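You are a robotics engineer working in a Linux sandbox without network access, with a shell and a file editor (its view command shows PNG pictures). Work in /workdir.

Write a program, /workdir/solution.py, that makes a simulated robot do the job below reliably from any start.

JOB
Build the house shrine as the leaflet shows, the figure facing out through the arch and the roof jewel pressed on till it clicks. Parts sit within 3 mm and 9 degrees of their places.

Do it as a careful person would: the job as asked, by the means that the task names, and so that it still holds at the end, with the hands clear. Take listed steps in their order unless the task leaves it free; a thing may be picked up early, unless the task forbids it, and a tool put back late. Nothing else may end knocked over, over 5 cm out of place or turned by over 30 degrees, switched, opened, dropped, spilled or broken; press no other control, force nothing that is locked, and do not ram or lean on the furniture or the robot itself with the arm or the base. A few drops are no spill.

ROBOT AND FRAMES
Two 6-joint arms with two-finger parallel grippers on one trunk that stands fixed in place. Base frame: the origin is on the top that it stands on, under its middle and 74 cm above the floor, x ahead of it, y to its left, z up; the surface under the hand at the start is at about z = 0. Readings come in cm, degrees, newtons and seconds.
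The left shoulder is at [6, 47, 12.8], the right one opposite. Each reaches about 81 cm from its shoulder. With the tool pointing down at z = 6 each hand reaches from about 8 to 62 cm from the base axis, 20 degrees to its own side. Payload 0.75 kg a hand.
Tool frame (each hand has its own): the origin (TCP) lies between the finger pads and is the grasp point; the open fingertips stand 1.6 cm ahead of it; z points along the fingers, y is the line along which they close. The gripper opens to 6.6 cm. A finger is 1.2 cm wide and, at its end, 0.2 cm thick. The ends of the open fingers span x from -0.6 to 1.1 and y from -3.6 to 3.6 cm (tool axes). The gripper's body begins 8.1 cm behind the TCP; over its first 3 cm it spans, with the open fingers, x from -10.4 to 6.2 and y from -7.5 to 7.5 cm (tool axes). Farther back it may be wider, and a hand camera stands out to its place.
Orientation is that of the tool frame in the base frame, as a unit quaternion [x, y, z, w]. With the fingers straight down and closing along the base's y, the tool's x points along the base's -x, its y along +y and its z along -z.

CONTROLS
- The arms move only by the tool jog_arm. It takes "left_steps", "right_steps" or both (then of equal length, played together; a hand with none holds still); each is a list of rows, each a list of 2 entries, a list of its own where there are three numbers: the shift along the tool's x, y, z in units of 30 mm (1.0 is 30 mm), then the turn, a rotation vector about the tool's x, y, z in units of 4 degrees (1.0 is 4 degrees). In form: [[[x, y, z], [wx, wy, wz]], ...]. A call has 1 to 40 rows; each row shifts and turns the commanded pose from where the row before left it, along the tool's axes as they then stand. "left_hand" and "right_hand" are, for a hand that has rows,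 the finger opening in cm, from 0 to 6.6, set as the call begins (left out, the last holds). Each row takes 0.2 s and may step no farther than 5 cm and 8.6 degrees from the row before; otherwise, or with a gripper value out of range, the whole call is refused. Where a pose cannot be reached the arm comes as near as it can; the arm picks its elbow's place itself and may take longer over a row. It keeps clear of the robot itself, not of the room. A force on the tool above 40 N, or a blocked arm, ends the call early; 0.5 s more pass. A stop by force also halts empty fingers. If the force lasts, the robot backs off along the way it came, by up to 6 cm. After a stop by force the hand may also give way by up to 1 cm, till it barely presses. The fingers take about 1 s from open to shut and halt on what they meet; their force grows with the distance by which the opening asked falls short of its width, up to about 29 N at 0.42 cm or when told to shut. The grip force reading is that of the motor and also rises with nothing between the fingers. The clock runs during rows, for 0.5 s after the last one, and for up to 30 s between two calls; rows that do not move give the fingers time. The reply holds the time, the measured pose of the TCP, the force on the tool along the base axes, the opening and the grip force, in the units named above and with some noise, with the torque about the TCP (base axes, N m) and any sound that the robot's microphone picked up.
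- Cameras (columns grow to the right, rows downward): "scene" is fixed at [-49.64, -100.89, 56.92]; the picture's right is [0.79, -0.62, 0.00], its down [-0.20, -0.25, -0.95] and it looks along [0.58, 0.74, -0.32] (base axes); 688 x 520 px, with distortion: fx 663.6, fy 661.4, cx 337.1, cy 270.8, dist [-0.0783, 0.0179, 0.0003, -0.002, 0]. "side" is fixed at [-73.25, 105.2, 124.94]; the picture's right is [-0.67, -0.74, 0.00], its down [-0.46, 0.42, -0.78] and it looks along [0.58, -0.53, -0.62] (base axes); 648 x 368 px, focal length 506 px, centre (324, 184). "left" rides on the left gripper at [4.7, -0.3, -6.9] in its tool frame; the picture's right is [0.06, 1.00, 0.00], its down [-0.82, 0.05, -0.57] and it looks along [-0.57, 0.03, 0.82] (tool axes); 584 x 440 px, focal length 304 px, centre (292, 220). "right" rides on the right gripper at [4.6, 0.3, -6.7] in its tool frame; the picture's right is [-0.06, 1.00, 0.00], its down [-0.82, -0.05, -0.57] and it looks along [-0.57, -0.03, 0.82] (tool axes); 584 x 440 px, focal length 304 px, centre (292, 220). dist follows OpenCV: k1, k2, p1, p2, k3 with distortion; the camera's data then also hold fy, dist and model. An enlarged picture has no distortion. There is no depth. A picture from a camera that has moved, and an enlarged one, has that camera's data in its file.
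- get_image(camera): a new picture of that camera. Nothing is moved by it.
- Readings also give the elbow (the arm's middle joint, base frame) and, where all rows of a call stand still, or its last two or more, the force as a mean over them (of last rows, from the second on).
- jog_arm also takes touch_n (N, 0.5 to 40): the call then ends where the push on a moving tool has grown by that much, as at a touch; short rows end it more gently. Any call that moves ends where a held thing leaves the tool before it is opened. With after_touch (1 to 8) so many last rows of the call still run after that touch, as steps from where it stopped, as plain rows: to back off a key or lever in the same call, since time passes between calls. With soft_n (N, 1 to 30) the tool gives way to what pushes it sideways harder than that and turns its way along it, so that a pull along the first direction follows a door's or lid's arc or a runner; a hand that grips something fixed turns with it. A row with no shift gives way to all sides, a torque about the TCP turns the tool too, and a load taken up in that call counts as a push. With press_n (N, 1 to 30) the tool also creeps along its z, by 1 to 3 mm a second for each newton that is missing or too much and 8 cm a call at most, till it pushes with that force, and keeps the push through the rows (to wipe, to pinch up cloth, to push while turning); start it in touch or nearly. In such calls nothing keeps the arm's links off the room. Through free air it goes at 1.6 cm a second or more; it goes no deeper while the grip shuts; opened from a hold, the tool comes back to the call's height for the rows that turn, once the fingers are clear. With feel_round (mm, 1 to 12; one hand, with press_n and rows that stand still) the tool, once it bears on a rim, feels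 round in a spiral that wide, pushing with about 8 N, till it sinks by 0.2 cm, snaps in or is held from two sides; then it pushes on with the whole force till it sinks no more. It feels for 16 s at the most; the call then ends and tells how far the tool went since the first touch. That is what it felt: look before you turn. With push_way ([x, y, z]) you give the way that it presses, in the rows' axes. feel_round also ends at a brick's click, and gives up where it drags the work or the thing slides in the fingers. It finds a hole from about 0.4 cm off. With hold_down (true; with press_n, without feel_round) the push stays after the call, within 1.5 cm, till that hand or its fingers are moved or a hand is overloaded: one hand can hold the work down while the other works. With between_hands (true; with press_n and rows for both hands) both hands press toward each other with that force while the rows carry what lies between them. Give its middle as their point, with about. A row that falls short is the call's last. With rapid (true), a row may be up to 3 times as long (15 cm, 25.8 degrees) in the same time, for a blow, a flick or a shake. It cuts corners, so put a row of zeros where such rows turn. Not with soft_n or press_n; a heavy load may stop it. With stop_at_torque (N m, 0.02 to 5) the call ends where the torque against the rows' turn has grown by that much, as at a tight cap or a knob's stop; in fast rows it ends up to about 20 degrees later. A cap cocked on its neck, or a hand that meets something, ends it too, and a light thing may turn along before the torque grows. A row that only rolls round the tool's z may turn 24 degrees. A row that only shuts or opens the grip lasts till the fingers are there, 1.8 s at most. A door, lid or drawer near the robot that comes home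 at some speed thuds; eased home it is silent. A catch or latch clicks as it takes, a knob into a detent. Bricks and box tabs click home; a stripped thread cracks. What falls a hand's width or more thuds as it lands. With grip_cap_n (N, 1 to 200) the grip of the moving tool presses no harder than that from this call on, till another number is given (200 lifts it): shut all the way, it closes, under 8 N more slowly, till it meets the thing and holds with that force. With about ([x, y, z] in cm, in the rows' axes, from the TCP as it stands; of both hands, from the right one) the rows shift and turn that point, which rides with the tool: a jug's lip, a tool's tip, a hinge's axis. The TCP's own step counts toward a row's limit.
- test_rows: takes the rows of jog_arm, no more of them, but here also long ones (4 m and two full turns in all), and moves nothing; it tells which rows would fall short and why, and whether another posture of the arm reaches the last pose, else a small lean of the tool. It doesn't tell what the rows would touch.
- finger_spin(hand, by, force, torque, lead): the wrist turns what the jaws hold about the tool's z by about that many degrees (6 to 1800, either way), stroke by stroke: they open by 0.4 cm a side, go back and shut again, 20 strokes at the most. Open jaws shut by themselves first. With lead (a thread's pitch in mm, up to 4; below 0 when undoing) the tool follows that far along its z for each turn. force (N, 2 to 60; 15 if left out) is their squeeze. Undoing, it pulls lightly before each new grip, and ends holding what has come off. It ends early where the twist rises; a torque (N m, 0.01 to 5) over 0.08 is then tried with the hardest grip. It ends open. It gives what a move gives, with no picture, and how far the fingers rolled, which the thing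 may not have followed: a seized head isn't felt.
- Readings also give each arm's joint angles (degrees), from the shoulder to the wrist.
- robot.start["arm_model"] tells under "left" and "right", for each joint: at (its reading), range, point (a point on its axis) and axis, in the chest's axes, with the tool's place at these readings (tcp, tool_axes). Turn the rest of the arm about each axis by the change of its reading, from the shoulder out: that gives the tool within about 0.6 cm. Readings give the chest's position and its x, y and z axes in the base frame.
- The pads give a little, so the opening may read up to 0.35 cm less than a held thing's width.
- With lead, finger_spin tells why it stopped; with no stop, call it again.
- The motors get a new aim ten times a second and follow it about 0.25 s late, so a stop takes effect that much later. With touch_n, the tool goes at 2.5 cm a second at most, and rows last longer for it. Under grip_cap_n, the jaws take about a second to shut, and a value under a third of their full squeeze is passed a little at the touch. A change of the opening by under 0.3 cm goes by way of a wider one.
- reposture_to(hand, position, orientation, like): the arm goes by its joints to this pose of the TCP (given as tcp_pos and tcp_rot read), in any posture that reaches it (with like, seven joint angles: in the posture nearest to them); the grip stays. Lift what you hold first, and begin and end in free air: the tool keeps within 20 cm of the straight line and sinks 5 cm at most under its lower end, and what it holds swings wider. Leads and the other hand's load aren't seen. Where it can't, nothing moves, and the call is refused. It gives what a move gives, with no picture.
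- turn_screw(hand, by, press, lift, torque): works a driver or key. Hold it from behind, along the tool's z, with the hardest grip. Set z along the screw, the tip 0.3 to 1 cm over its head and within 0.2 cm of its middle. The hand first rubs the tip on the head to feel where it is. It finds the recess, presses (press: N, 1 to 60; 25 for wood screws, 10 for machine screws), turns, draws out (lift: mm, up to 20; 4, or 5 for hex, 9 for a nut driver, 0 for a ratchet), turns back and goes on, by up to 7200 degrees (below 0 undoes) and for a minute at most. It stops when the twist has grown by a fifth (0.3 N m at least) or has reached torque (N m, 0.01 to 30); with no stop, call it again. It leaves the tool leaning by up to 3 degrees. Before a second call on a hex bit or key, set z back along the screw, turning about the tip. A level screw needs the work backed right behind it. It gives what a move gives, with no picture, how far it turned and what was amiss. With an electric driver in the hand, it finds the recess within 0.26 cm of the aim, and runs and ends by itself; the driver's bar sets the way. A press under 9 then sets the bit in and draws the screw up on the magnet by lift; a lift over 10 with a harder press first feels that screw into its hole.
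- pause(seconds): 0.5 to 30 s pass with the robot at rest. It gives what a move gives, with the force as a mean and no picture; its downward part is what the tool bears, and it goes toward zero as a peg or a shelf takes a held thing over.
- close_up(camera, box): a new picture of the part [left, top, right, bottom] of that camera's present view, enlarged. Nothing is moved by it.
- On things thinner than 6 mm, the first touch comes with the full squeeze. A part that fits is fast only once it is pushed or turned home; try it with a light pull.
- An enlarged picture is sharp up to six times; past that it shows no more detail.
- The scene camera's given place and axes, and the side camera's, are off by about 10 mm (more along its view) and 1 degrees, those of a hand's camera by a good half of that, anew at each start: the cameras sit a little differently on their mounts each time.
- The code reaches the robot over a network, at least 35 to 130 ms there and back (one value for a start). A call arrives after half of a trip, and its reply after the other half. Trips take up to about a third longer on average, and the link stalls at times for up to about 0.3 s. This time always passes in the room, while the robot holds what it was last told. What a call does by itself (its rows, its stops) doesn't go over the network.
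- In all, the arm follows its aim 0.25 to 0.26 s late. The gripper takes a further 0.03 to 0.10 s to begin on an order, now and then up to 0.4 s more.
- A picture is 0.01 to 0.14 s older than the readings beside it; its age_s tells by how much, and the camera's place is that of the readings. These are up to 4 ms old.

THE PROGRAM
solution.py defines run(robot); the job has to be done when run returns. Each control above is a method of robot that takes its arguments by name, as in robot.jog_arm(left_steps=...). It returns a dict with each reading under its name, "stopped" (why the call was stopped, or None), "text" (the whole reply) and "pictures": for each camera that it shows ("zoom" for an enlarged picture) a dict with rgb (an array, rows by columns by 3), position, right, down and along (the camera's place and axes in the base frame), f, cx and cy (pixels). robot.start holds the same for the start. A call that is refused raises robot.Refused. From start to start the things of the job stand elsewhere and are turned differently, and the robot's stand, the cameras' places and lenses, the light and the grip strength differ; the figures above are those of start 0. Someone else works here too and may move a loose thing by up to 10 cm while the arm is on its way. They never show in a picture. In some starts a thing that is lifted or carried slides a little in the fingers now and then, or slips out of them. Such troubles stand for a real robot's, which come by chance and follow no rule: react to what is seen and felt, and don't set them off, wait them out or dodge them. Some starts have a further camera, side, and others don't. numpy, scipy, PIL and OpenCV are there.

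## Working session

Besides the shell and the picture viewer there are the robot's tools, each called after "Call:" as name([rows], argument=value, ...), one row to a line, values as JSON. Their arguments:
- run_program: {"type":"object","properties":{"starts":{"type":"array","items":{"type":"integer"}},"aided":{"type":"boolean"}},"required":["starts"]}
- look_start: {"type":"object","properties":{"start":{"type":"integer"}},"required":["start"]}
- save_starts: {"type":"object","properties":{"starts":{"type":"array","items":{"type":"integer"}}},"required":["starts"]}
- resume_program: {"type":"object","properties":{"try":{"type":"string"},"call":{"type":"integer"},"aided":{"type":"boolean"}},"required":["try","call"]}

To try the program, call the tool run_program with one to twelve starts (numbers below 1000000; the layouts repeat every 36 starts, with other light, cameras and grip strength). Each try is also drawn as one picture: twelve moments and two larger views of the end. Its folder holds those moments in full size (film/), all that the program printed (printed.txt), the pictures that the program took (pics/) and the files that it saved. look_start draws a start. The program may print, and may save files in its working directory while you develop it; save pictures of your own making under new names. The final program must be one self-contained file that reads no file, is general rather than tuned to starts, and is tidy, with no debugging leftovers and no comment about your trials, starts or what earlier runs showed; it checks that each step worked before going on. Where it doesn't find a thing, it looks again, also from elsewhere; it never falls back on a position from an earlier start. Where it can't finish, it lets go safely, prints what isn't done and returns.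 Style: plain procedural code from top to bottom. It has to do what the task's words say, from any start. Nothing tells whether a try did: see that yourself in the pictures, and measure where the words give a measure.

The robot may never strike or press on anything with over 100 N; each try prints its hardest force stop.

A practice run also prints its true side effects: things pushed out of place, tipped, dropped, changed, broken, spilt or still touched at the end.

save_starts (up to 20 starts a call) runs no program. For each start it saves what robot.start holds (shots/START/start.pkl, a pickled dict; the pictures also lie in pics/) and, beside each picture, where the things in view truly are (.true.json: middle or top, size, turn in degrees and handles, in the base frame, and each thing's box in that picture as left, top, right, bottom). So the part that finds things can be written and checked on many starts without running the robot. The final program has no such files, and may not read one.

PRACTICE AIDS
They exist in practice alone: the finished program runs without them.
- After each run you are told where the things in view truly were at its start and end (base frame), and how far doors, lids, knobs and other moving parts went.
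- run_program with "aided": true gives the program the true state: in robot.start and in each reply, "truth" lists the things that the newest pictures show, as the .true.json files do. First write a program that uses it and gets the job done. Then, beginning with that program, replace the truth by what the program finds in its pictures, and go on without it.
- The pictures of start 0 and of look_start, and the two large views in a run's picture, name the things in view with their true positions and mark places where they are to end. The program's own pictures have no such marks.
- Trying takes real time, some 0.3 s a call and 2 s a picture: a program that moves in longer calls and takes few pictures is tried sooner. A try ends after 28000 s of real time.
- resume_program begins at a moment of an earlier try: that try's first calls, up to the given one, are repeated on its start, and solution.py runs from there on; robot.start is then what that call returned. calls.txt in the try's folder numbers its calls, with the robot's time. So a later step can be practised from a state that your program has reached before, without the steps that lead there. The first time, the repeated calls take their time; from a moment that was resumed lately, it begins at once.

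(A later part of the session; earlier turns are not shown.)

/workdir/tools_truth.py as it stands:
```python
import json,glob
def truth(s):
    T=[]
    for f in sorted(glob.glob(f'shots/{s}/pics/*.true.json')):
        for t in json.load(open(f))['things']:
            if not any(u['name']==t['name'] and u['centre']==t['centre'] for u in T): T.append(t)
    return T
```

View /tmp/b.png

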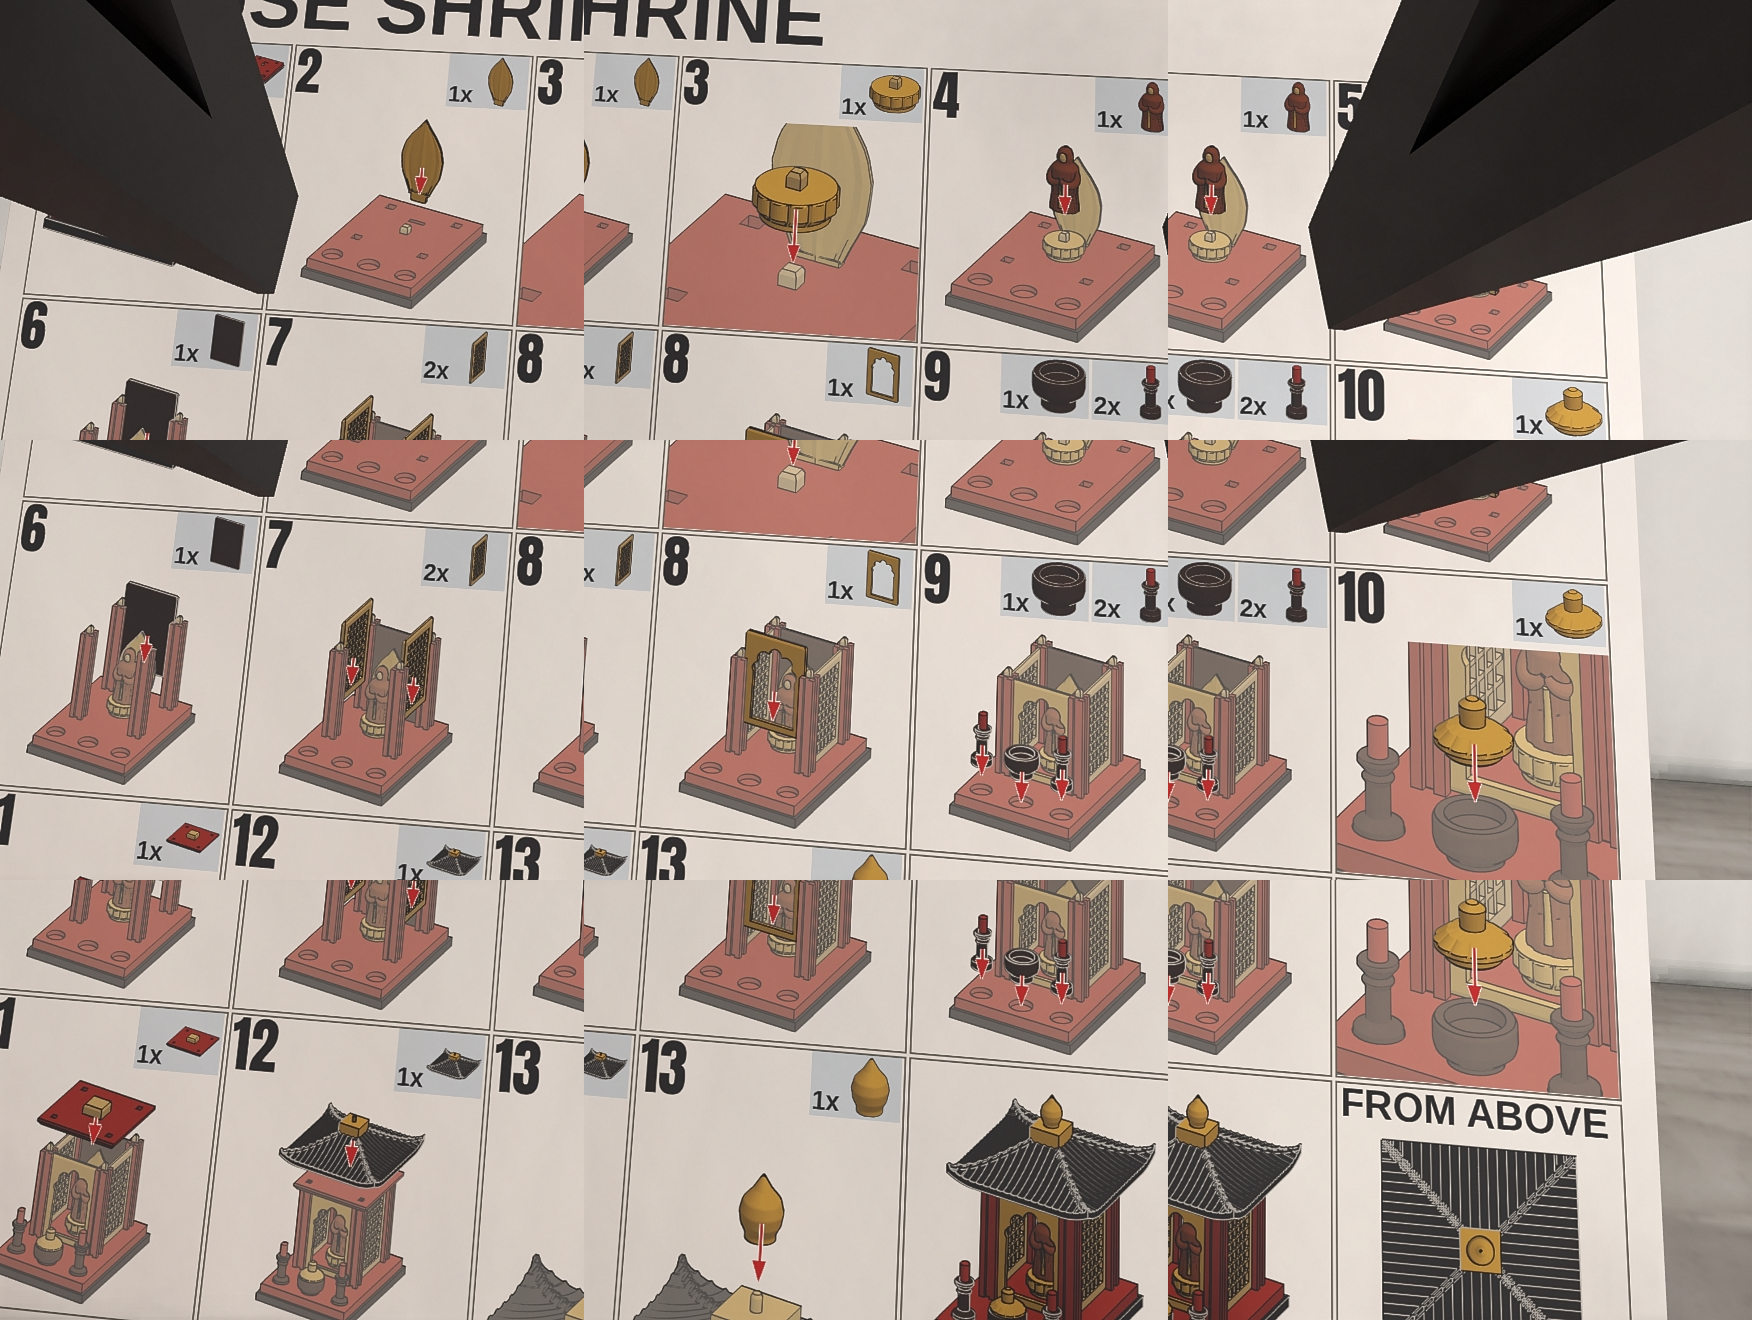

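```bash
cd /workdir
python3 - <<'E'
from tools_truth import *
import numpy as np, collections, os, cv2, pickle
D=collections.defaultdict(list)
for s in range(36):
    T=truth(s)
    for t in T: D[t['name']].append(t['centre']+[t['yaw'],t['tilt']]+t['size'])
for k,v in D.items():
    v=np.array(v); print(k,len(v),v.min(0),v.max(0))
print([s for s in range(36) if not os.path.exists(f'shots/{s}/pics/000_side.png')])
import matplotlib
E
python3 - <<'E'
import cv2,numpy as np,os,sys
os.chdir('/workdir'); sys.path.insert(0,'.')
from tools_truth import *
tiles=[]
for s in range(36):
    im=np.full((230,300,3),255,np.uint8); k=2.6
    P=lambda x,y:(int(150-y*k),int(200-x*k))
    for t in truth(s):
        c=t['centre'];a=np.radians(t['yaw']);R=np.array([[np.cos(a),-np.sin(a)],[np.sin(a),np.cos(a)]])
        pts=[P(*(c[:2]+R@(np.array(t['size'][:2])/2*q))) for q in([1,1],[1,-1],[-1,-1],[-1,1])]
        col={'shrine base':(0,0,255),'robed figure':(0,150,0),'lotus seat':(0,180,220),'candlestick':(255,0,255),'leaf halo':(0,180,220),'arch panel':(255,0,0)}.get(t['name'],(0,0,0))
        cv2.polylines(im,[np.array(pts)],True,col,1)
    for y in(47,-47): cv2.circle(im,P(6,y),20,(99,99,99))
    cv2.circle(im,P(0,0),12,(99,99,99));cv2.putText(im,str(s),(5,20),0,.6,(0,0,0));cv2.rectangle(im,(0,0),(299,229),(0,0,0))
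    tiles.append(im)
cv2.imwrite('/tmp/a.png',np.vstack([np.hstack(tiles[i:i+6]) for i in range(0,36,6)]))
E
pip list 2>/dev/null | head -40; which gcc g++ cc
```

```text
shrine base 36 [  14.2   -6.6    1.7 -174.     0.    15.    19.6    3.3] [ 41.6  11.2   1.7 178.    0.   15.   19.6   3.3]
lotus seat 36 [   9.2  -39.4    1.3 -177.     0.     4.4    4.4    2.6] [ 58.5  18.7   1.3 179.    0.    4.4   4.4   2.6]
robed figure 36 [  14.8  -47.3    3.7 -177.     0.     3.2    2.6    7.4] [ 58.6  16.    3.7 168.    0.    3.2   2.6   7.4]
leaf halo 36 [ 30.4 -44.3   6.6 -27.    0.    5.5   0.7  11.2] [ 43.7 -23.    6.6  34.    0.    5.5   0.7  11.2]
lattice panel 72 [ 28.5 -35.4   6.5 -27.    1.    7.9   0.5  11.8] [50.7 -6.8  6.5 34.   1.   7.9  0.5 11.8]
arch panel 36 [ 30.8 -31.    6.5 -27.    2.    7.9   0.5  11.8] [ 48.7 -10.8   6.5  34.    2.    7.9   0.5  11.8]
plain panel 36 [ 30.6 -39.8   6.5 -27.    1.    7.9   0.5  11.8] [ 44.7 -18.9   6.5  34.    1.    7.9   0.5  11.8]
grooved post 144 [  13.9    8.7    8.  -120.     0.     1.8    1.8   14. ] [ 31.5  47.    8.  -51.    0.    1.8   1.8  14. ]
ceiling board 36 [  31.8   16.1    1.2 -170.     0.    12.4   12.4    2.4] [ 45.3  30.9   1.2 180.    0.   12.4  12.4   2.4]
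shrine roof 36 [  30.4   36.8    3.  -174.     0.    16.4   16.4    6. ] [ 59.8  51.5   3.  165.    0.   16.4  16.4   6. ]
candlestick 72 [   6.6  -49.4    3.2 -178.     0.     2.4    2.4    6.4] [ 60.2   9.5   3.2 177.    0.    2.4   2.4   6.4]
[]Traceback (most recent call last):
  File "<stdin>", line 10, in <module>
ModuleNotFoundError: No module named 'matplotlib'
which: no gcc in (/usr/local/sbin:/usr/local/bin:/usr/sbin:/usr/bin:/sbin:/bin)
which: no g++ in (/usr/local/sbin:/usr/local/bin:/usr/sbin:/usr/bin:/sbin:/bin)
which: no cc in (/usr/local/sbin:/usr/local/bin:/usr/sbin:/usr/bin:/sbin:/bin)
```

View /tmp/a.png

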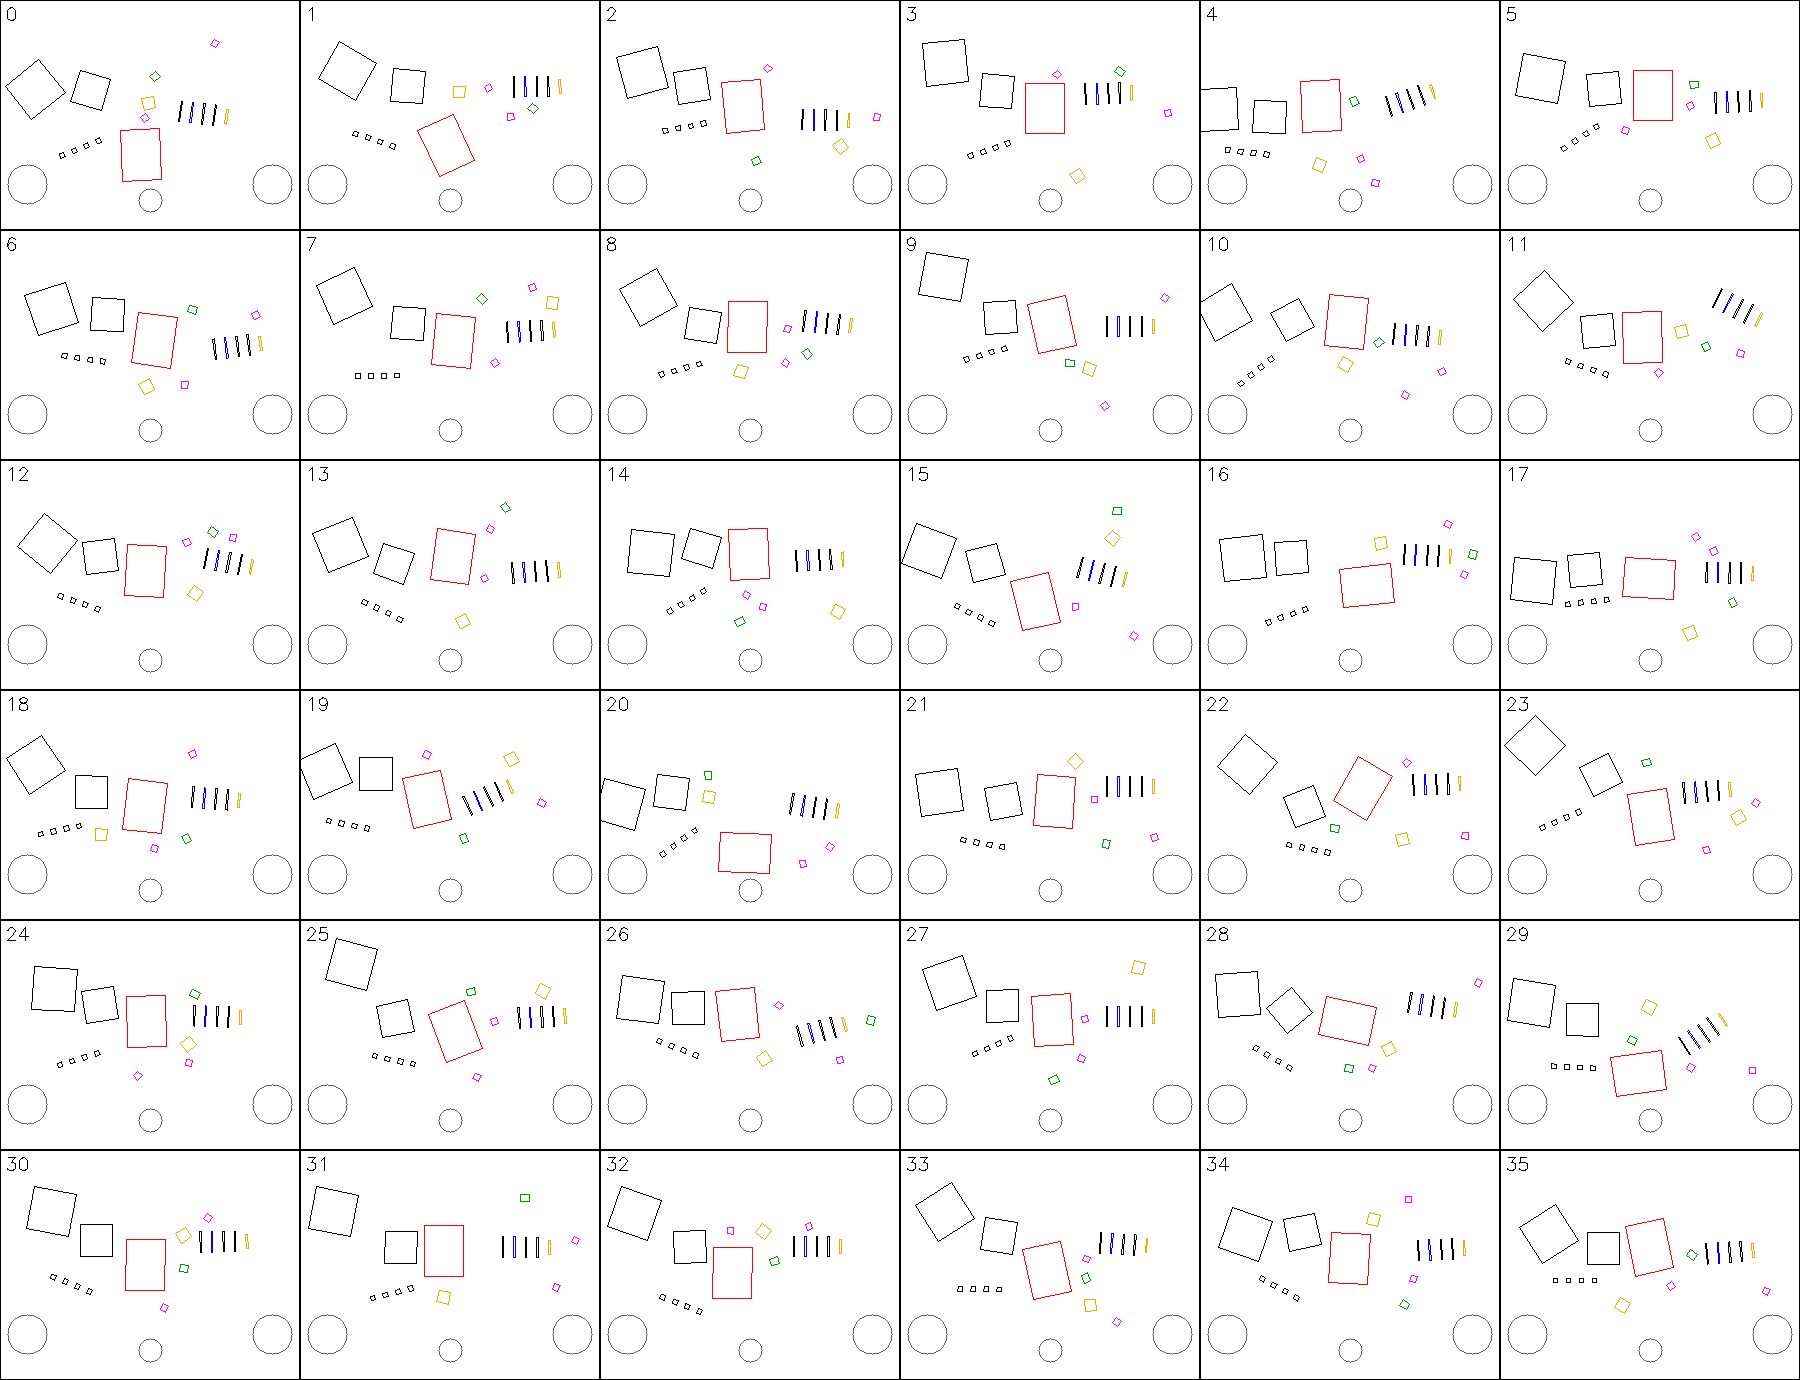

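```bash
cd /workdir; python3 - <<'E'
import cv2,numpy as np
from tools_truth import *
t=[]
for s in [1,2,3,4,5,16,17,20,22,28,29,31]:
    t.append(cv2.imread(f'shots/{s}/pics/000_right.png')[:330])
cv2.imwrite('/tmp/a.png',np.vstack([np.hstack(t[i:i+3]) for i in range(0,12,3)]))
print([(s,[t['yaw'] for t in truth(s) if t['name']=='shrine base'][0]) for s in range(36)])
import pickle
for s in range(0,36,5):
    d=pickle.load(open(f'shots/{s}/start.pkl','rb'))
    print(s,d['chest position'],d['left_tcp_pos'],d['right_tcp_pos'],[(c,p['f'],p['rgb'].shape,p.get('dist')) for c,p in d['pictures'].items() if c in('left','right')],d['pictures']['scene']['position'],d['arm_model']['left']['point'][0])
E
```

```text
[(0, -88.0), (1, -65.0), (2, -85.0), (3, -90.0), (4, -88.0), (5, 90.0), (6, -98.0), (7, -95.0), (8, -91.0), (9, -78.0), (10, 84.0), (11, -89.0), (12, -93.0), (13, -98.0), (14, -88.0), (15, 103.0), (16, -174.0), (17, -4.0), (18, 83.0), (19, -77.0), (20, 178.0), (21, -94.0), (22, 60.0), (23, 99.0), (24, 91.0), (25, 111.0), (26, 96.0), (27, -86.0), (28, -12.0), (29, 8.0), (30, -91.0), (31, -90.0), (32, -91.0), (33, -78.0), (34, -93.0), (35, -78.0)]
0 [0.0, -0.02, 12.79] [33.02, 12.76, 21.69] [33.36, -11.85, 24.52] [('right', 303.9, (440, 584, 3), None), ('left', 303.9, (440, 584, 3), None)] [ -49.64 -100.89   56.92] [6.0, 47.0, -4.8]
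5 [0.01, 0.01, 12.79] [37.65, 18.36, 21.75] [32.7, -13.59, 21.75] [('right', 303.9, (440, 584, 3), None), ('left', 303.9, (440, 584, 3), None)] [  -8.53 -115.47   51.89] [6.0, 47.0, -4.8]
10 [-0.01, 0.0, 12.81] [30.7, 17.69, 26.98] [39.69, -47.07, 26.71] [('right', 303.9, (440, 584, 3), None), ('left', 303.9, (440, 584, 3), None)] [ -27.15 -109.62   63.06] [6.0, 47.0, -4.8]
15 [0.0, -0.02, 12.81] [38.71, 32.3, 21.85] [33.94, -10.16, 21.69] [('right', 303.9, (440, 584, 3), None), ('left', 303.9, (440, 584, 3), None)] [-35.09 -51.88  51.99] [6.0, 47.0, -4.8]
20 [-0.01, 0.02, 12.79] [29.26, 20.03, 29.14] [35.22, -3.86, 21.49] [('right', 303.9, (440, 584, 3), None), ('left', 303.9, (440, 584, 3), None)] [-40.54  77.7   50.48] [6.0, 47.0, -4.8]
25 [0.01, 0.01, 12.81] [37.65, 18.3, 21.78] [33.2, -12.26, 25.55] [('right', 303.9, (440, 584, 3), None), ('left', 303.9, (440, 584, 3), None)] [17.63 89.87 45.8 ] [6.0, 47.0, -4.8]
30 [0.0, -0.01, 12.8] [36.55, 20.41, 21.8] [27.81, -8.22, 26.72] [('right', 303.9, (440, 584, 3), None), ('left', 303.9, (440, 584, 3), None)] [ -8.33 -13.28 140.46] [6.0, 47.0, -4.8]
35 [0.0, 0.0, 12.8] [31.1, 17.01, 27.32] [27.58, -9.11, 26.29] [('right', 303.9, (440, 584, 3), None), ('left', 303.9, (440, 584, 3), None)] [-69.5  126.53  75.55] [6.0, 47.0, -4.8]
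```

View /tmp/a.png

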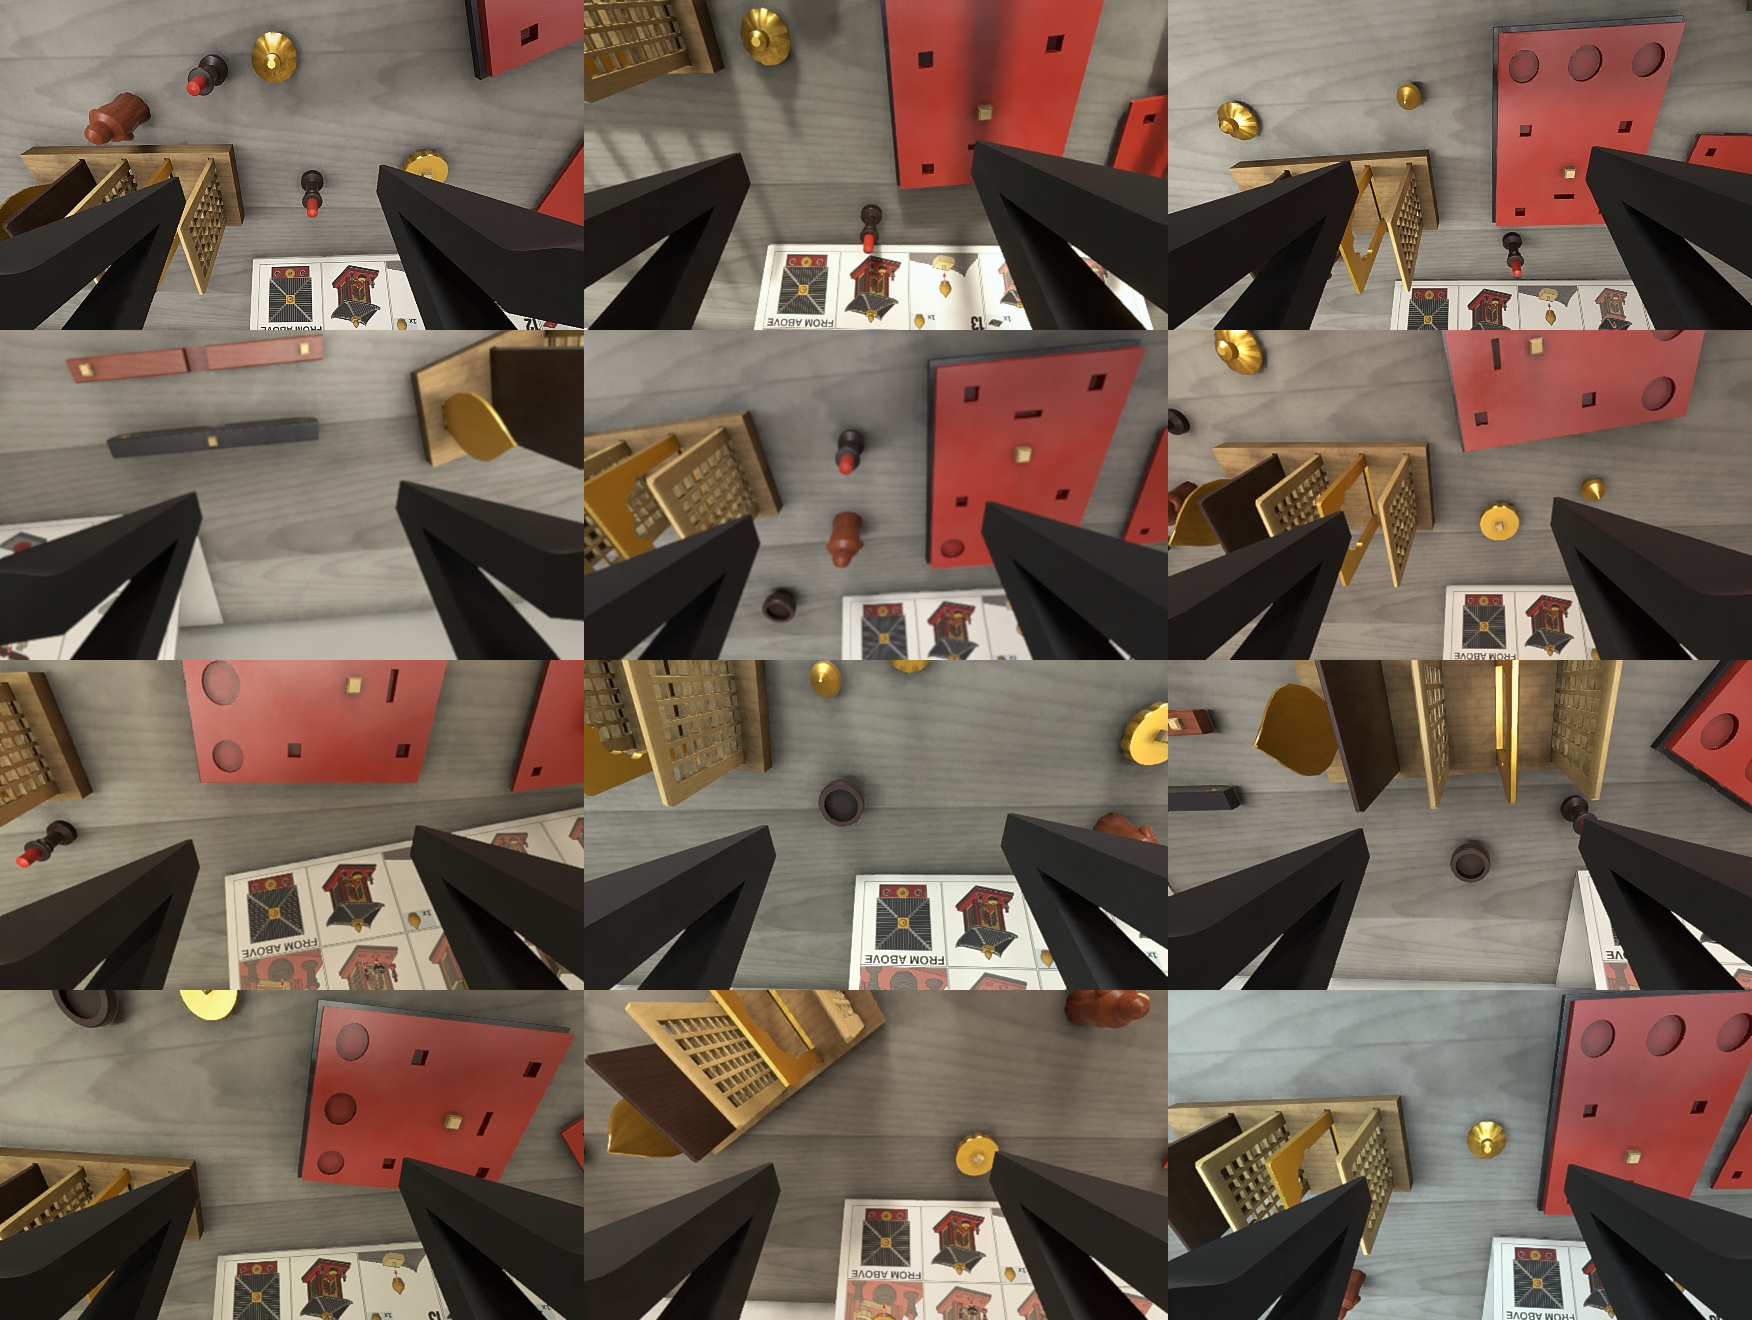

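```bash
cd /workdir; mkdir -p exp; cat > exp/lib0.py <<'E'
import numpy as np, cv2, pickle
from scipy.spatial.transform import Rotation as Rot
G={}
D=Rot.from_quat([0,1,0,0])
def ori(yaw=0,tilt=0): return Rot.from_euler('z',yaw,degrees=True)*Rot.from_euler('y',-tilt,degrees=True)*D
def init(robot):
    G['robot']=robot;G['r']=robot.start;G['log']=[]
    for h in('left','right'): G[h]=pose(h)
def pose(h):
    r=G['r']; return np.array(r[h+'_tcp_pos']),Rot.from_quat(r[h+'_tcp_rot'])
def go(h,p,R,hold=0,n=None,**kw):
    p=np.array(p,float)
    p0,R0=G[h]
    n=n or int(max(np.linalg.norm(p-p0)/3,(R0.inv()*R).magnitude()/np.radians(7),0))+1
    rv=(R0.inv()*R).as_rotvec()/n
    rows=[]
    for i in range(n):
        Ri=R0*Rot.from_rotvec(rv*i)
        rows.append([(Ri.inv().apply((p-p0)/n)/3).tolist(),(np.degrees(rv)/4).tolist()])
    rows+=[[[0,0,0],[0,0,0]]]*hold
    while rows:
        G['r']=G['robot'].jog_arm(**{h+'_steps':rows[:40]},**kw); rows=rows[40:]
    G[h]=(p,R)
    q,Q=pose(h)
    if G['r']['stopped']: print('STOP',G['r']['stopped'])
    return np.round((q-p)*10,1),np.round(np.degrees((Q*R.inv()).as_rotvec()),2),G['r'][h+'_ft_force']
def snap(h,tag,box=None):
    r=G['robot'].get_image(camera=h) if box is None else G['robot'].close_up(camera=h,box=box)
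    p=r['pictures'][h if box is None else 'zoom']
    G['log'].append(dict(tag=tag,h=h,pic=p,r={k:v for k,v in G['r'].items() if k not in('pictures','text')},truth=r.get('truth')))
    return p
def done(): pickle.dump(G['log'],open('log.pkl','wb'))
E
cat exp/lib0.py > solution.py; cat >> solution.py <<'E'
def run(robot):
    init(robot); h='right'
    print('big',go(h,[35,-5,25],ori(0)))
    for i in range(5): print('zero',go(h,[35,-5,25],ori(0),hold=1))
    for ax in range(3):
        p=np.array([35,-5,25.])
        for sg in (1,-1,-1,1):
            out=[]
            for i in range(6):
                p[ax]+=sg*0.1; e=go(h,p,ori(0)); out.append(e[0].tolist())
            print(ax,sg,out,e[1],e[2])
    print('big',go(h,[45,-25,25],ori(0)))
    for i in range(4): print('zero',go(h,[45,-25,25],ori(0),hold=4))
    print(go('left',[35,22,25],ori(0)))
    print(go('right',[35,-5,25],ori(90,55)))
    snap('right','g1')
    print(go('left',[35,22,25],ori(-90)))
    snap('right','g2')
    print(go('left',[35,22,25],ori(-90),hold=6,left_hand=1.8))
    snap('right','g3')
    print(go('left',[35,22,25],ori(0),hold=6,left_hand=1.8))
    snap('right','g4')
    print(G['r']['text'])
    done()
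E
```

```text
(no output)
```

Call:
run_program(starts=[0], aided=true)

```text
start 0: the program ran to its end; ended at 94 s after 92 calls; force stops 0; side effects: none; picture: runs/005_start0/film.png
truly, at the start (base frame, cm): shrine base middle [17.3, 3.4, 1.7], turned -88.0 degrees; lotus seat middle [37.3, 0.4, 1.3], turned -165.0 degrees; robed figure middle [47.5, -1.9, 3.7], turned -47.0 degrees; leaf halo middle [32.0, -29.4, 6.6], turned -7.0 degrees; lattice panel middle [34.1, -11.7, 6.5], turned -7.0 degrees; arch panel middle [33.6, -16.1, 6.5], turned -7.0 degrees; lattice panel middle [33.1, -20.5, 6.5], turned -7.0 degrees; plain panel middle [32.6, -24.8, 6.5], turned -7.0 degrees; grooved post middle [17.2, 33.8, 8.0], turned -68.0 degrees; grooved post middle [19.0, 29.1, 8.0], turned -68.0 degrees; grooved post middle [20.9, 24.5, 8.0], turned -68.0 degrees; grooved post middle [22.8, 19.8, 8.0], turned -68.0 degrees; ceiling board middle [42.1, 22.8, 1.2], turned -107.0 degrees; shrine roof middle [42.6, 44.2, 3.0], turned -51.0 degrees; candlestick middle [31.4, 1.8, 3.2], turned -53.0 degrees; candlestick middle [60.2, -25.0, 3.2], turned 144.0 degrees
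truly, at the end (base frame, cm): shrine base middle [17.3, 3.4, 1.7], turned -88.0 degrees; lotus seat middle [37.3, 0.4, 1.3], turned -165.0 degrees; robed figure middle [47.5, -1.9, 3.7], turned -47.0 degrees; leaf halo middle [32.0, -29.4, 6.6], turned -7.0 degrees; lattice panel middle [34.1, -11.7, 6.5], turned -7.0 degrees; arch panel middle [33.6, -16.1, 6.5], turned -7.0 degrees; lattice panel middle [33.1, -20.5, 6.5], turned -7.0 degrees; plain panel middle [32.6, -24.8, 6.5], turned -7.0 degrees; grooved post middle [17.2, 33.8, 8.0], turned -68.0 degrees; grooved post middle [19.0, 29.1, 8.0], turned -68.0 degrees; grooved post middle [20.9, 24.5, 8.0], turned -68.0 degrees; grooved post middle [22.8, 19.8, 8.0], turned -68.0 degrees; ceiling board middle [42.1, 22.8, 1.2], turned -107.0 degrees; shrine roof middle [42.6, 44.2, 3.0], turned -51.0 degrees; candlestick middle [31.4, 1.8, 3.2], turned -53.0 degrees; candlestick middle [60.2, -25.0, 3.2], turned 144.0 degrees
-15.1], [0.2, 1.2, -15.1], [0.6, 1.9, -14.8]] [-1.26  0.8  -0.11] [3.2, 4.8, 1.9]
1 1 [[0.6, 0.8, -14.6], [0.9, -0.1, -14.1], [0.9, -1.1, -8.9], [0.7, -2.3, -6.6], [0.7, -3.2, -1.3], [-0.6, -3.3, 3.1]] [ 0.34 -0.34  0.  ] [-3.6, -5.6, -3.9]
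2 1 [[-0.8, -3.1, 3.1], [-0.9, -3.2, 2.1], [-1.2, -3.6, 2.6], [-1.4, -3.5, 2.5], [-1.4, -3.5, 1.5], [-1.4, -3.7, 3.3]] [ 0.34 -0.34  0.  ] [-3.6, -5.0, -2.1]
2 -1 [[-1.5, -3.7, 3.8], [-0.9, -2.8, 2.7], [-0.7, -2.4, 1.4], [-0.2, -1.7, -5.9], [0.0, -1.5, -5.0], [0.0, -1.0, -5.8]] [-0.46  0.23  0.  ] [3.6, 4.6, 2.4]
2 -1 [[0.0, -1.0, -5.0], [0.7, -0.4, -6.7], [0.7, 0.0, -9.5], [1.0, 0.3, -12.5], [1.1, 0.4, -13.6], [1.3, 0.4, -14.7]] [-1.38  0.8   0.  ] [6.3, 7.2, 3.2]
2 1 [[1.3, 0.4, -15.5], [0.8, 0.0, -14.0], [0.7, 0.0, -14.8], [0.3, -0.5, -13.9], [0.1, -0.9, -11.1], [-0.1, -1.0, -6.4]] [-0.57  0.34  0.11] [-2.8, -3.8, -3.0]
big (array([  0.6,   0.2, -11.2]), array([-0.46,  1.38, -0.11]), [5.9, 3.8, 2.9])
zero (array([  0.4,  -0.6, -11.3]), array([-0.34,  1.38,  0.  ]), [4.9, 3.2, 3.4])
zero (array([  0.3,  -0.7, -11.2]), array([-0.34,  1.38,  0.  ]), [5.1, 3.2, 1.9])
zero (array([  0.1,  -0.9, -11. ]), array([-0.34,  1.26, -0.11]), [3.3, 2.8, 1.5])
zero (array([  0. ,  -1. , -10.9]), array([-0.34,  1.26, -0.11]), [3.8, 2.4, 1.3])
(array([ 3.2, -3.6, -6.4]), array([0.34, 0.46, 0.23]), [3.0, -2.9, 0.7])
(array([-0.2, -4.3,  5.7]), array([ 0.56, -1.05, -0.27]), [0.1, -0.6, 1.4])
(array([ 1.8, -1.3, -6. ]), array([0.41, 0.73, 0.32]), [3.4, -3.0, 2.3])
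(array([ 1.5, -1.1, -5.9]), array([0.41, 0.73, 0.16]), [2.5, -1.2, 0.7])
(array([ 1.3, -1. , -5.5]), array([ 0.34,  0.57, -0.34]), [2.5, -1.8, 0.7])
time_s: 93.3
left_tcp_pos: [35.13, 21.9, 24.45]
left_tcp_rot: [0.003, 1.0, 0.003, -0.005]
left_ft_force: [2.5, -1.8, 0.7]
left_mean force: [2.68, -2.22, 0.97]
left_wrist_torque: [0.0, -0.02, -0.02]
left_finger_gap: 1.86
left_gripper_force: 0.1
left_joint angles: [40.7, 5.5, 0.0, 80.1, 0.2, 95.2, 40.2]
left_elbow: [12.62, 41.41, 41.99]
right_tcp_pos: [34.86, -5.39, 25.28]
right_tcp_rot: [0.627, -0.625, -0.326, -0.333]
right_ft_force: [0.0, -0.2, 0.4]
right_mean force: [-0.64, -0.44, 0.6]
right_wrist_torque: [0.02, -0.03, -0.04]
right_finger_gap: 6.58
right_gripper_force: 0.1
right_joint angles: [41.2, 5.3, 0.0, 95.3, 53.4, 49.9, -74.1]
right_elbow: [12.68, -41.23, 41.96]
left joints allow a turn about the tool's z of: [210.0, -130.0]
chest position: [0.0, -0.02, 12.79]
chest axes: [[1.0, 0.0, 0.0], [0.0, 1.0, 0.0], [0.0, 0.0, 1.0]]
```

```bash
ls /workdir/runs/*5_start0
```

```text
calls.txt
film
film.png
log.pkl
pics
printed.txt
solution.py
```

```bash
cd /workdir; head -20 runs/005_start0/printed.txt; python3 - <<'E'
import cv2,numpy as np,glob
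f=sorted(glob.glob('runs/005_start0/pics/*right.png'))[1:]
t=[cv2.rotate(cv2.imread(x),cv2.ROTATE_180) for x in f]
cv2.imwrite('/tmp/a.png',np.vstack([np.hstack(t[i:i+2]) for i in range(0,4,2)]))
E
```

```text
big (array([-0.2, -2.8,  4.7]), array([ 0.46, -0.34,  0.  ]), [-3.9, -5.3, -3.5])
zero (array([ 0.1, -2.3,  4. ]), array([ 0.34, -0.34,  0.  ]), [-2.9, -4.6, -2.5])
zero (array([ 0. , -2.2,  4. ]), array([ 0.34, -0.34,  0.  ]), [-2.7, -4.6, -2.4])
zero (array([ 0. , -2.1,  4. ]), array([ 0.34, -0.34,  0.11]), [-2.5, -4.2, -2.1])
zero (array([ 0. , -2.1,  4. ]), array([ 0.34, -0.34,  0.11]), [-1.9, -4.2, -2.0])
zero (array([-0.1, -2. ,  3.9]), array([ 0.34, -0.34,  0.11]), [-2.5, -3.4, -2.3])
0 1 [[-1.0, -1.9, 3.4], [-1.1, -0.7, 4.0], [-1.7, -1.0, 4.0], [-1.3, -0.1, 3.6], [-1.9, -0.2, 3.4], [-2.0, -0.2, 3.2]] [ 0.34 -0.34  0.  ] [-1.6, -2.7, -2.0]
0 -1 [[-0.8, -0.2, 2.9], [0.1, -0.5, 2.8], [2.0, 0.7, -7.5], [3.0, 0.7, -7.8], [3.6, 1.7, -13.4], [3.6, 1.9, -14.1]] [-1.38  0.92  0.  ] [4.8, 6.3, 1.5]
0 -1 [[4.0, 1.7, -14.5], [3.6, 1.6, -14.4], [3.2, 1.7, -14.3], [3.1, 2.4, -14.6], [3.4, 2.2, -12.8], [3.2, 2.6, -14.1]] [-1.38  0.8   0.11] [5.8, 7.4, 3.9]
0 1 [[2.1, 2.5, -13.7], [1.2, 2.3, -10.7], [0.3, 2.3, -10.3], [-0.4, 2.2, -9.3], [-0.5, 1.2, -2.3], [-1.1, 0.9, -0.4]] [-0.23  0.    0.  ] [-3.7, -3.6, -3.2]
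1 1 [[-0.9, -0.1, 4.7], [-0.9, -0.8, 4.1], [-0.1, -1.0, 3.5], [-0.2, -2.0, 3.6], [0.0, -2.7, 3.7], [-0.1, -3.7, 3.7]] [ 0.23 -0.34  0.  ] [-1.2, -2.5, -0.8]
1 -1 [[1.9, 0.6, -15.8], [1.3, 0.5, -15.6], [0.5, 1.0, -15.1], [0.4, 1.1, -15.9], [0.0, 1.2, -15.5], [-0.5, 1.4, -15.6]] [-1.38  0.8   0.  ] [5.0, 7.5, 4.5]
1 -1 [[0.1, 1.1, -14.6], [-0.2, 1.5, -15.0], [-0.2, 1.5, -15.3], [0.2, 1.0, -15.1], [0.2, 1.2, -15.1], [0.6, 1.9, -14.8]] [-1.26  0.8  -0.11] [3.2, 4.8, 1.9]
1 1 [[0.6, 0.8, -14.6], [0.9, -0.1, -14.1], [0.9, -1.1, -8.9], [0.7, -2.3, -6.6], [0.7, -3.2, -1.3], [-0.6, -3.3, 3.1]] [ 0.34 -0.34  0.  ] [-3.6, -5.6, -3.9]
2 1 [[-0.8, -3.1, 3.1], [-0.9, -3.2, 2.1], [-1.2, -3.6, 2.6], [-1.4, -3.5, 2.5], [-1.4, -3.5, 1.5], [-1.4, -3.7, 3.3]] [ 0.34 -0.34  0.  ] [-3.6, -5.0, -2.1]
2 -1 [[-1.5, -3.7, 3.8], [-0.9, -2.8, 2.7], [-0.7, -2.4, 1.4], [-0.2, -1.7, -5.9], [0.0, -1.5, -5.0], [0.0, -1.0, -5.8]] [-0.46  0.23  0.  ] [3.6, 4.6, 2.4]
2 -1 [[0.0, -1.0, -5.0], [0.7, -0.4, -6.7], [0.7, 0.0, -9.5], [1.0, 0.3, -12.5], [1.1, 0.4, -13.6], [1.3, 0.4, -14.7]] [-1.38  0.8   0.  ] [6.3, 7.2, 3.2]
2 1 [[1.3, 0.4, -15.5], [0.8, 0.0, -14.0], [0.7, 0.0, -14.8], [0.3, -0.5, -13.9], [0.1, -0.9, -11.1], [-0.1, -1.0, -6.4]] [-0.57  0.34  0.11] [-2.8, -3.8, -3.0]
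big (array([  0.6,   0.2, -11.2]), array([-0.46,  1.38, -0.11]), [5.9, 3.8, 2.9])
zero (array([  0.4,  -0.6, -11.3]), array([-0.34,  1.38,  0.  ]), [4.9, 3.2, 3.4])
```

View /tmp/a.png

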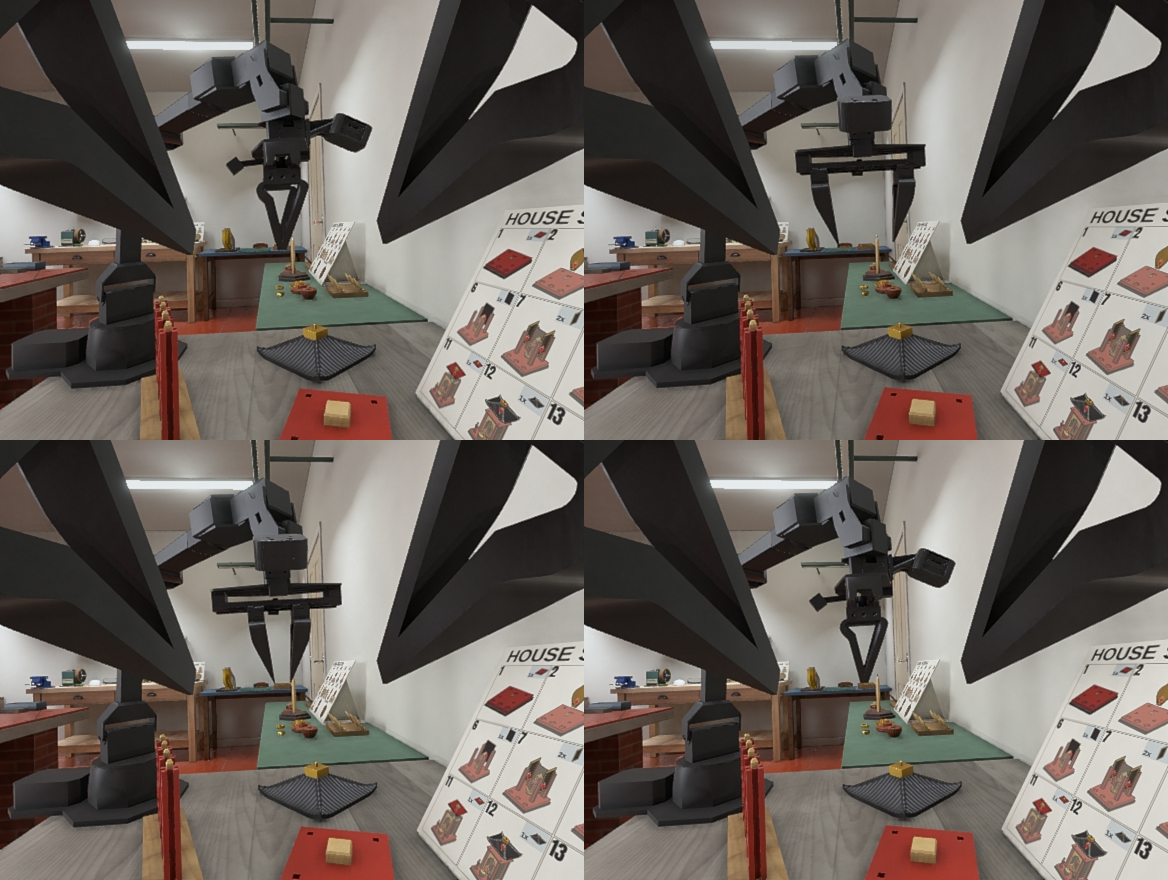

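```bash
cd /workdir; cat > exp/kin.py <<'E'
JI=[0,1,3,4,5,6]
def arm_model(start,h):
    m=start['arm_model'][h]; c=np.array([0,0,12.8])
    return dict(at=np.array(m['at'])[JI],pt=np.array(m['point'])[JI]+c,ax=np.array([np.array(m['axis'][i])/np.linalg.norm(m['axis'][i]) for i in JI]),tcp=np.array(m['tcp'])+c,R=Rot.from_matrix(np.array(m['tool_axes']).T),rng=np.array(m['range'])[JI])
def fk(M,q):
    R=Rot.identity();t=np.zeros(3);A=[];P=[]
    for i in range(6):
        A.append(R.apply(M['ax'][i]));P.append(R.apply(M['pt'][i])+t)
        Ri=Rot.from_rotvec(M['ax'][i]*np.radians(q[i]-M['at'][i]))
        t=t+R.apply(M['pt'][i]-Ri.apply(M['pt'][i]));R=R*Ri
    p=R.apply(M['tcp'])+t;A=np.array(A)
    return p,R*M['R'],np.vstack([np.cross(A,p-np.array(P)).T,A.T])
def ik(M,p,R,q):
    q=np.array(q,float)
    for i in range(30):
        p0,R0,J=fk(M,q);e=np.r_[p-p0,(R*R0.inv()).as_rotvec()]
        d=np.degrees(np.linalg.solve(J,e));q+=d*min(1,20/max(np.abs(d).max(),1e-9))
        if np.abs(d).max()<1e-5:break
    return q
E
cat exp/lib0.py exp/kin.py > solution.py; cat >> solution.py <<'E'
import time
def run(robot):
    t0=time.time()
    init(robot); h='right'; M=arm_model(robot.start,h)
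    np.set_printoptions(precision=2,suppress=True,linewidth=150)
    go(h,[35,-5,25],ori(0),hold=2)
    q=ik(M,*G[h],M['at']);L=[]
    def rec(tag):
        qm=ik(M,*pose(h),q)
        L.append((tag,q.copy(),qm,np.array(G['r'][h+'_joint angles'])[JI],G['r'][h+'_ft_force'],G['r']['time_s'],pose(h)[0]))
    rec('0')
    for j in range(6):
        for d in (1,-0.02,-0.05,-0.1,-0.3,-1,0.02,0.05,0.1,0.3,1):
            q[j]+=d; go(h,*fk(M,q)[:2],hold=2); rec((j,d))
    pickle.dump(L,open('L.pkl','wb'))
    print(time.time()-t0)
E
```

```text
(no output)
```

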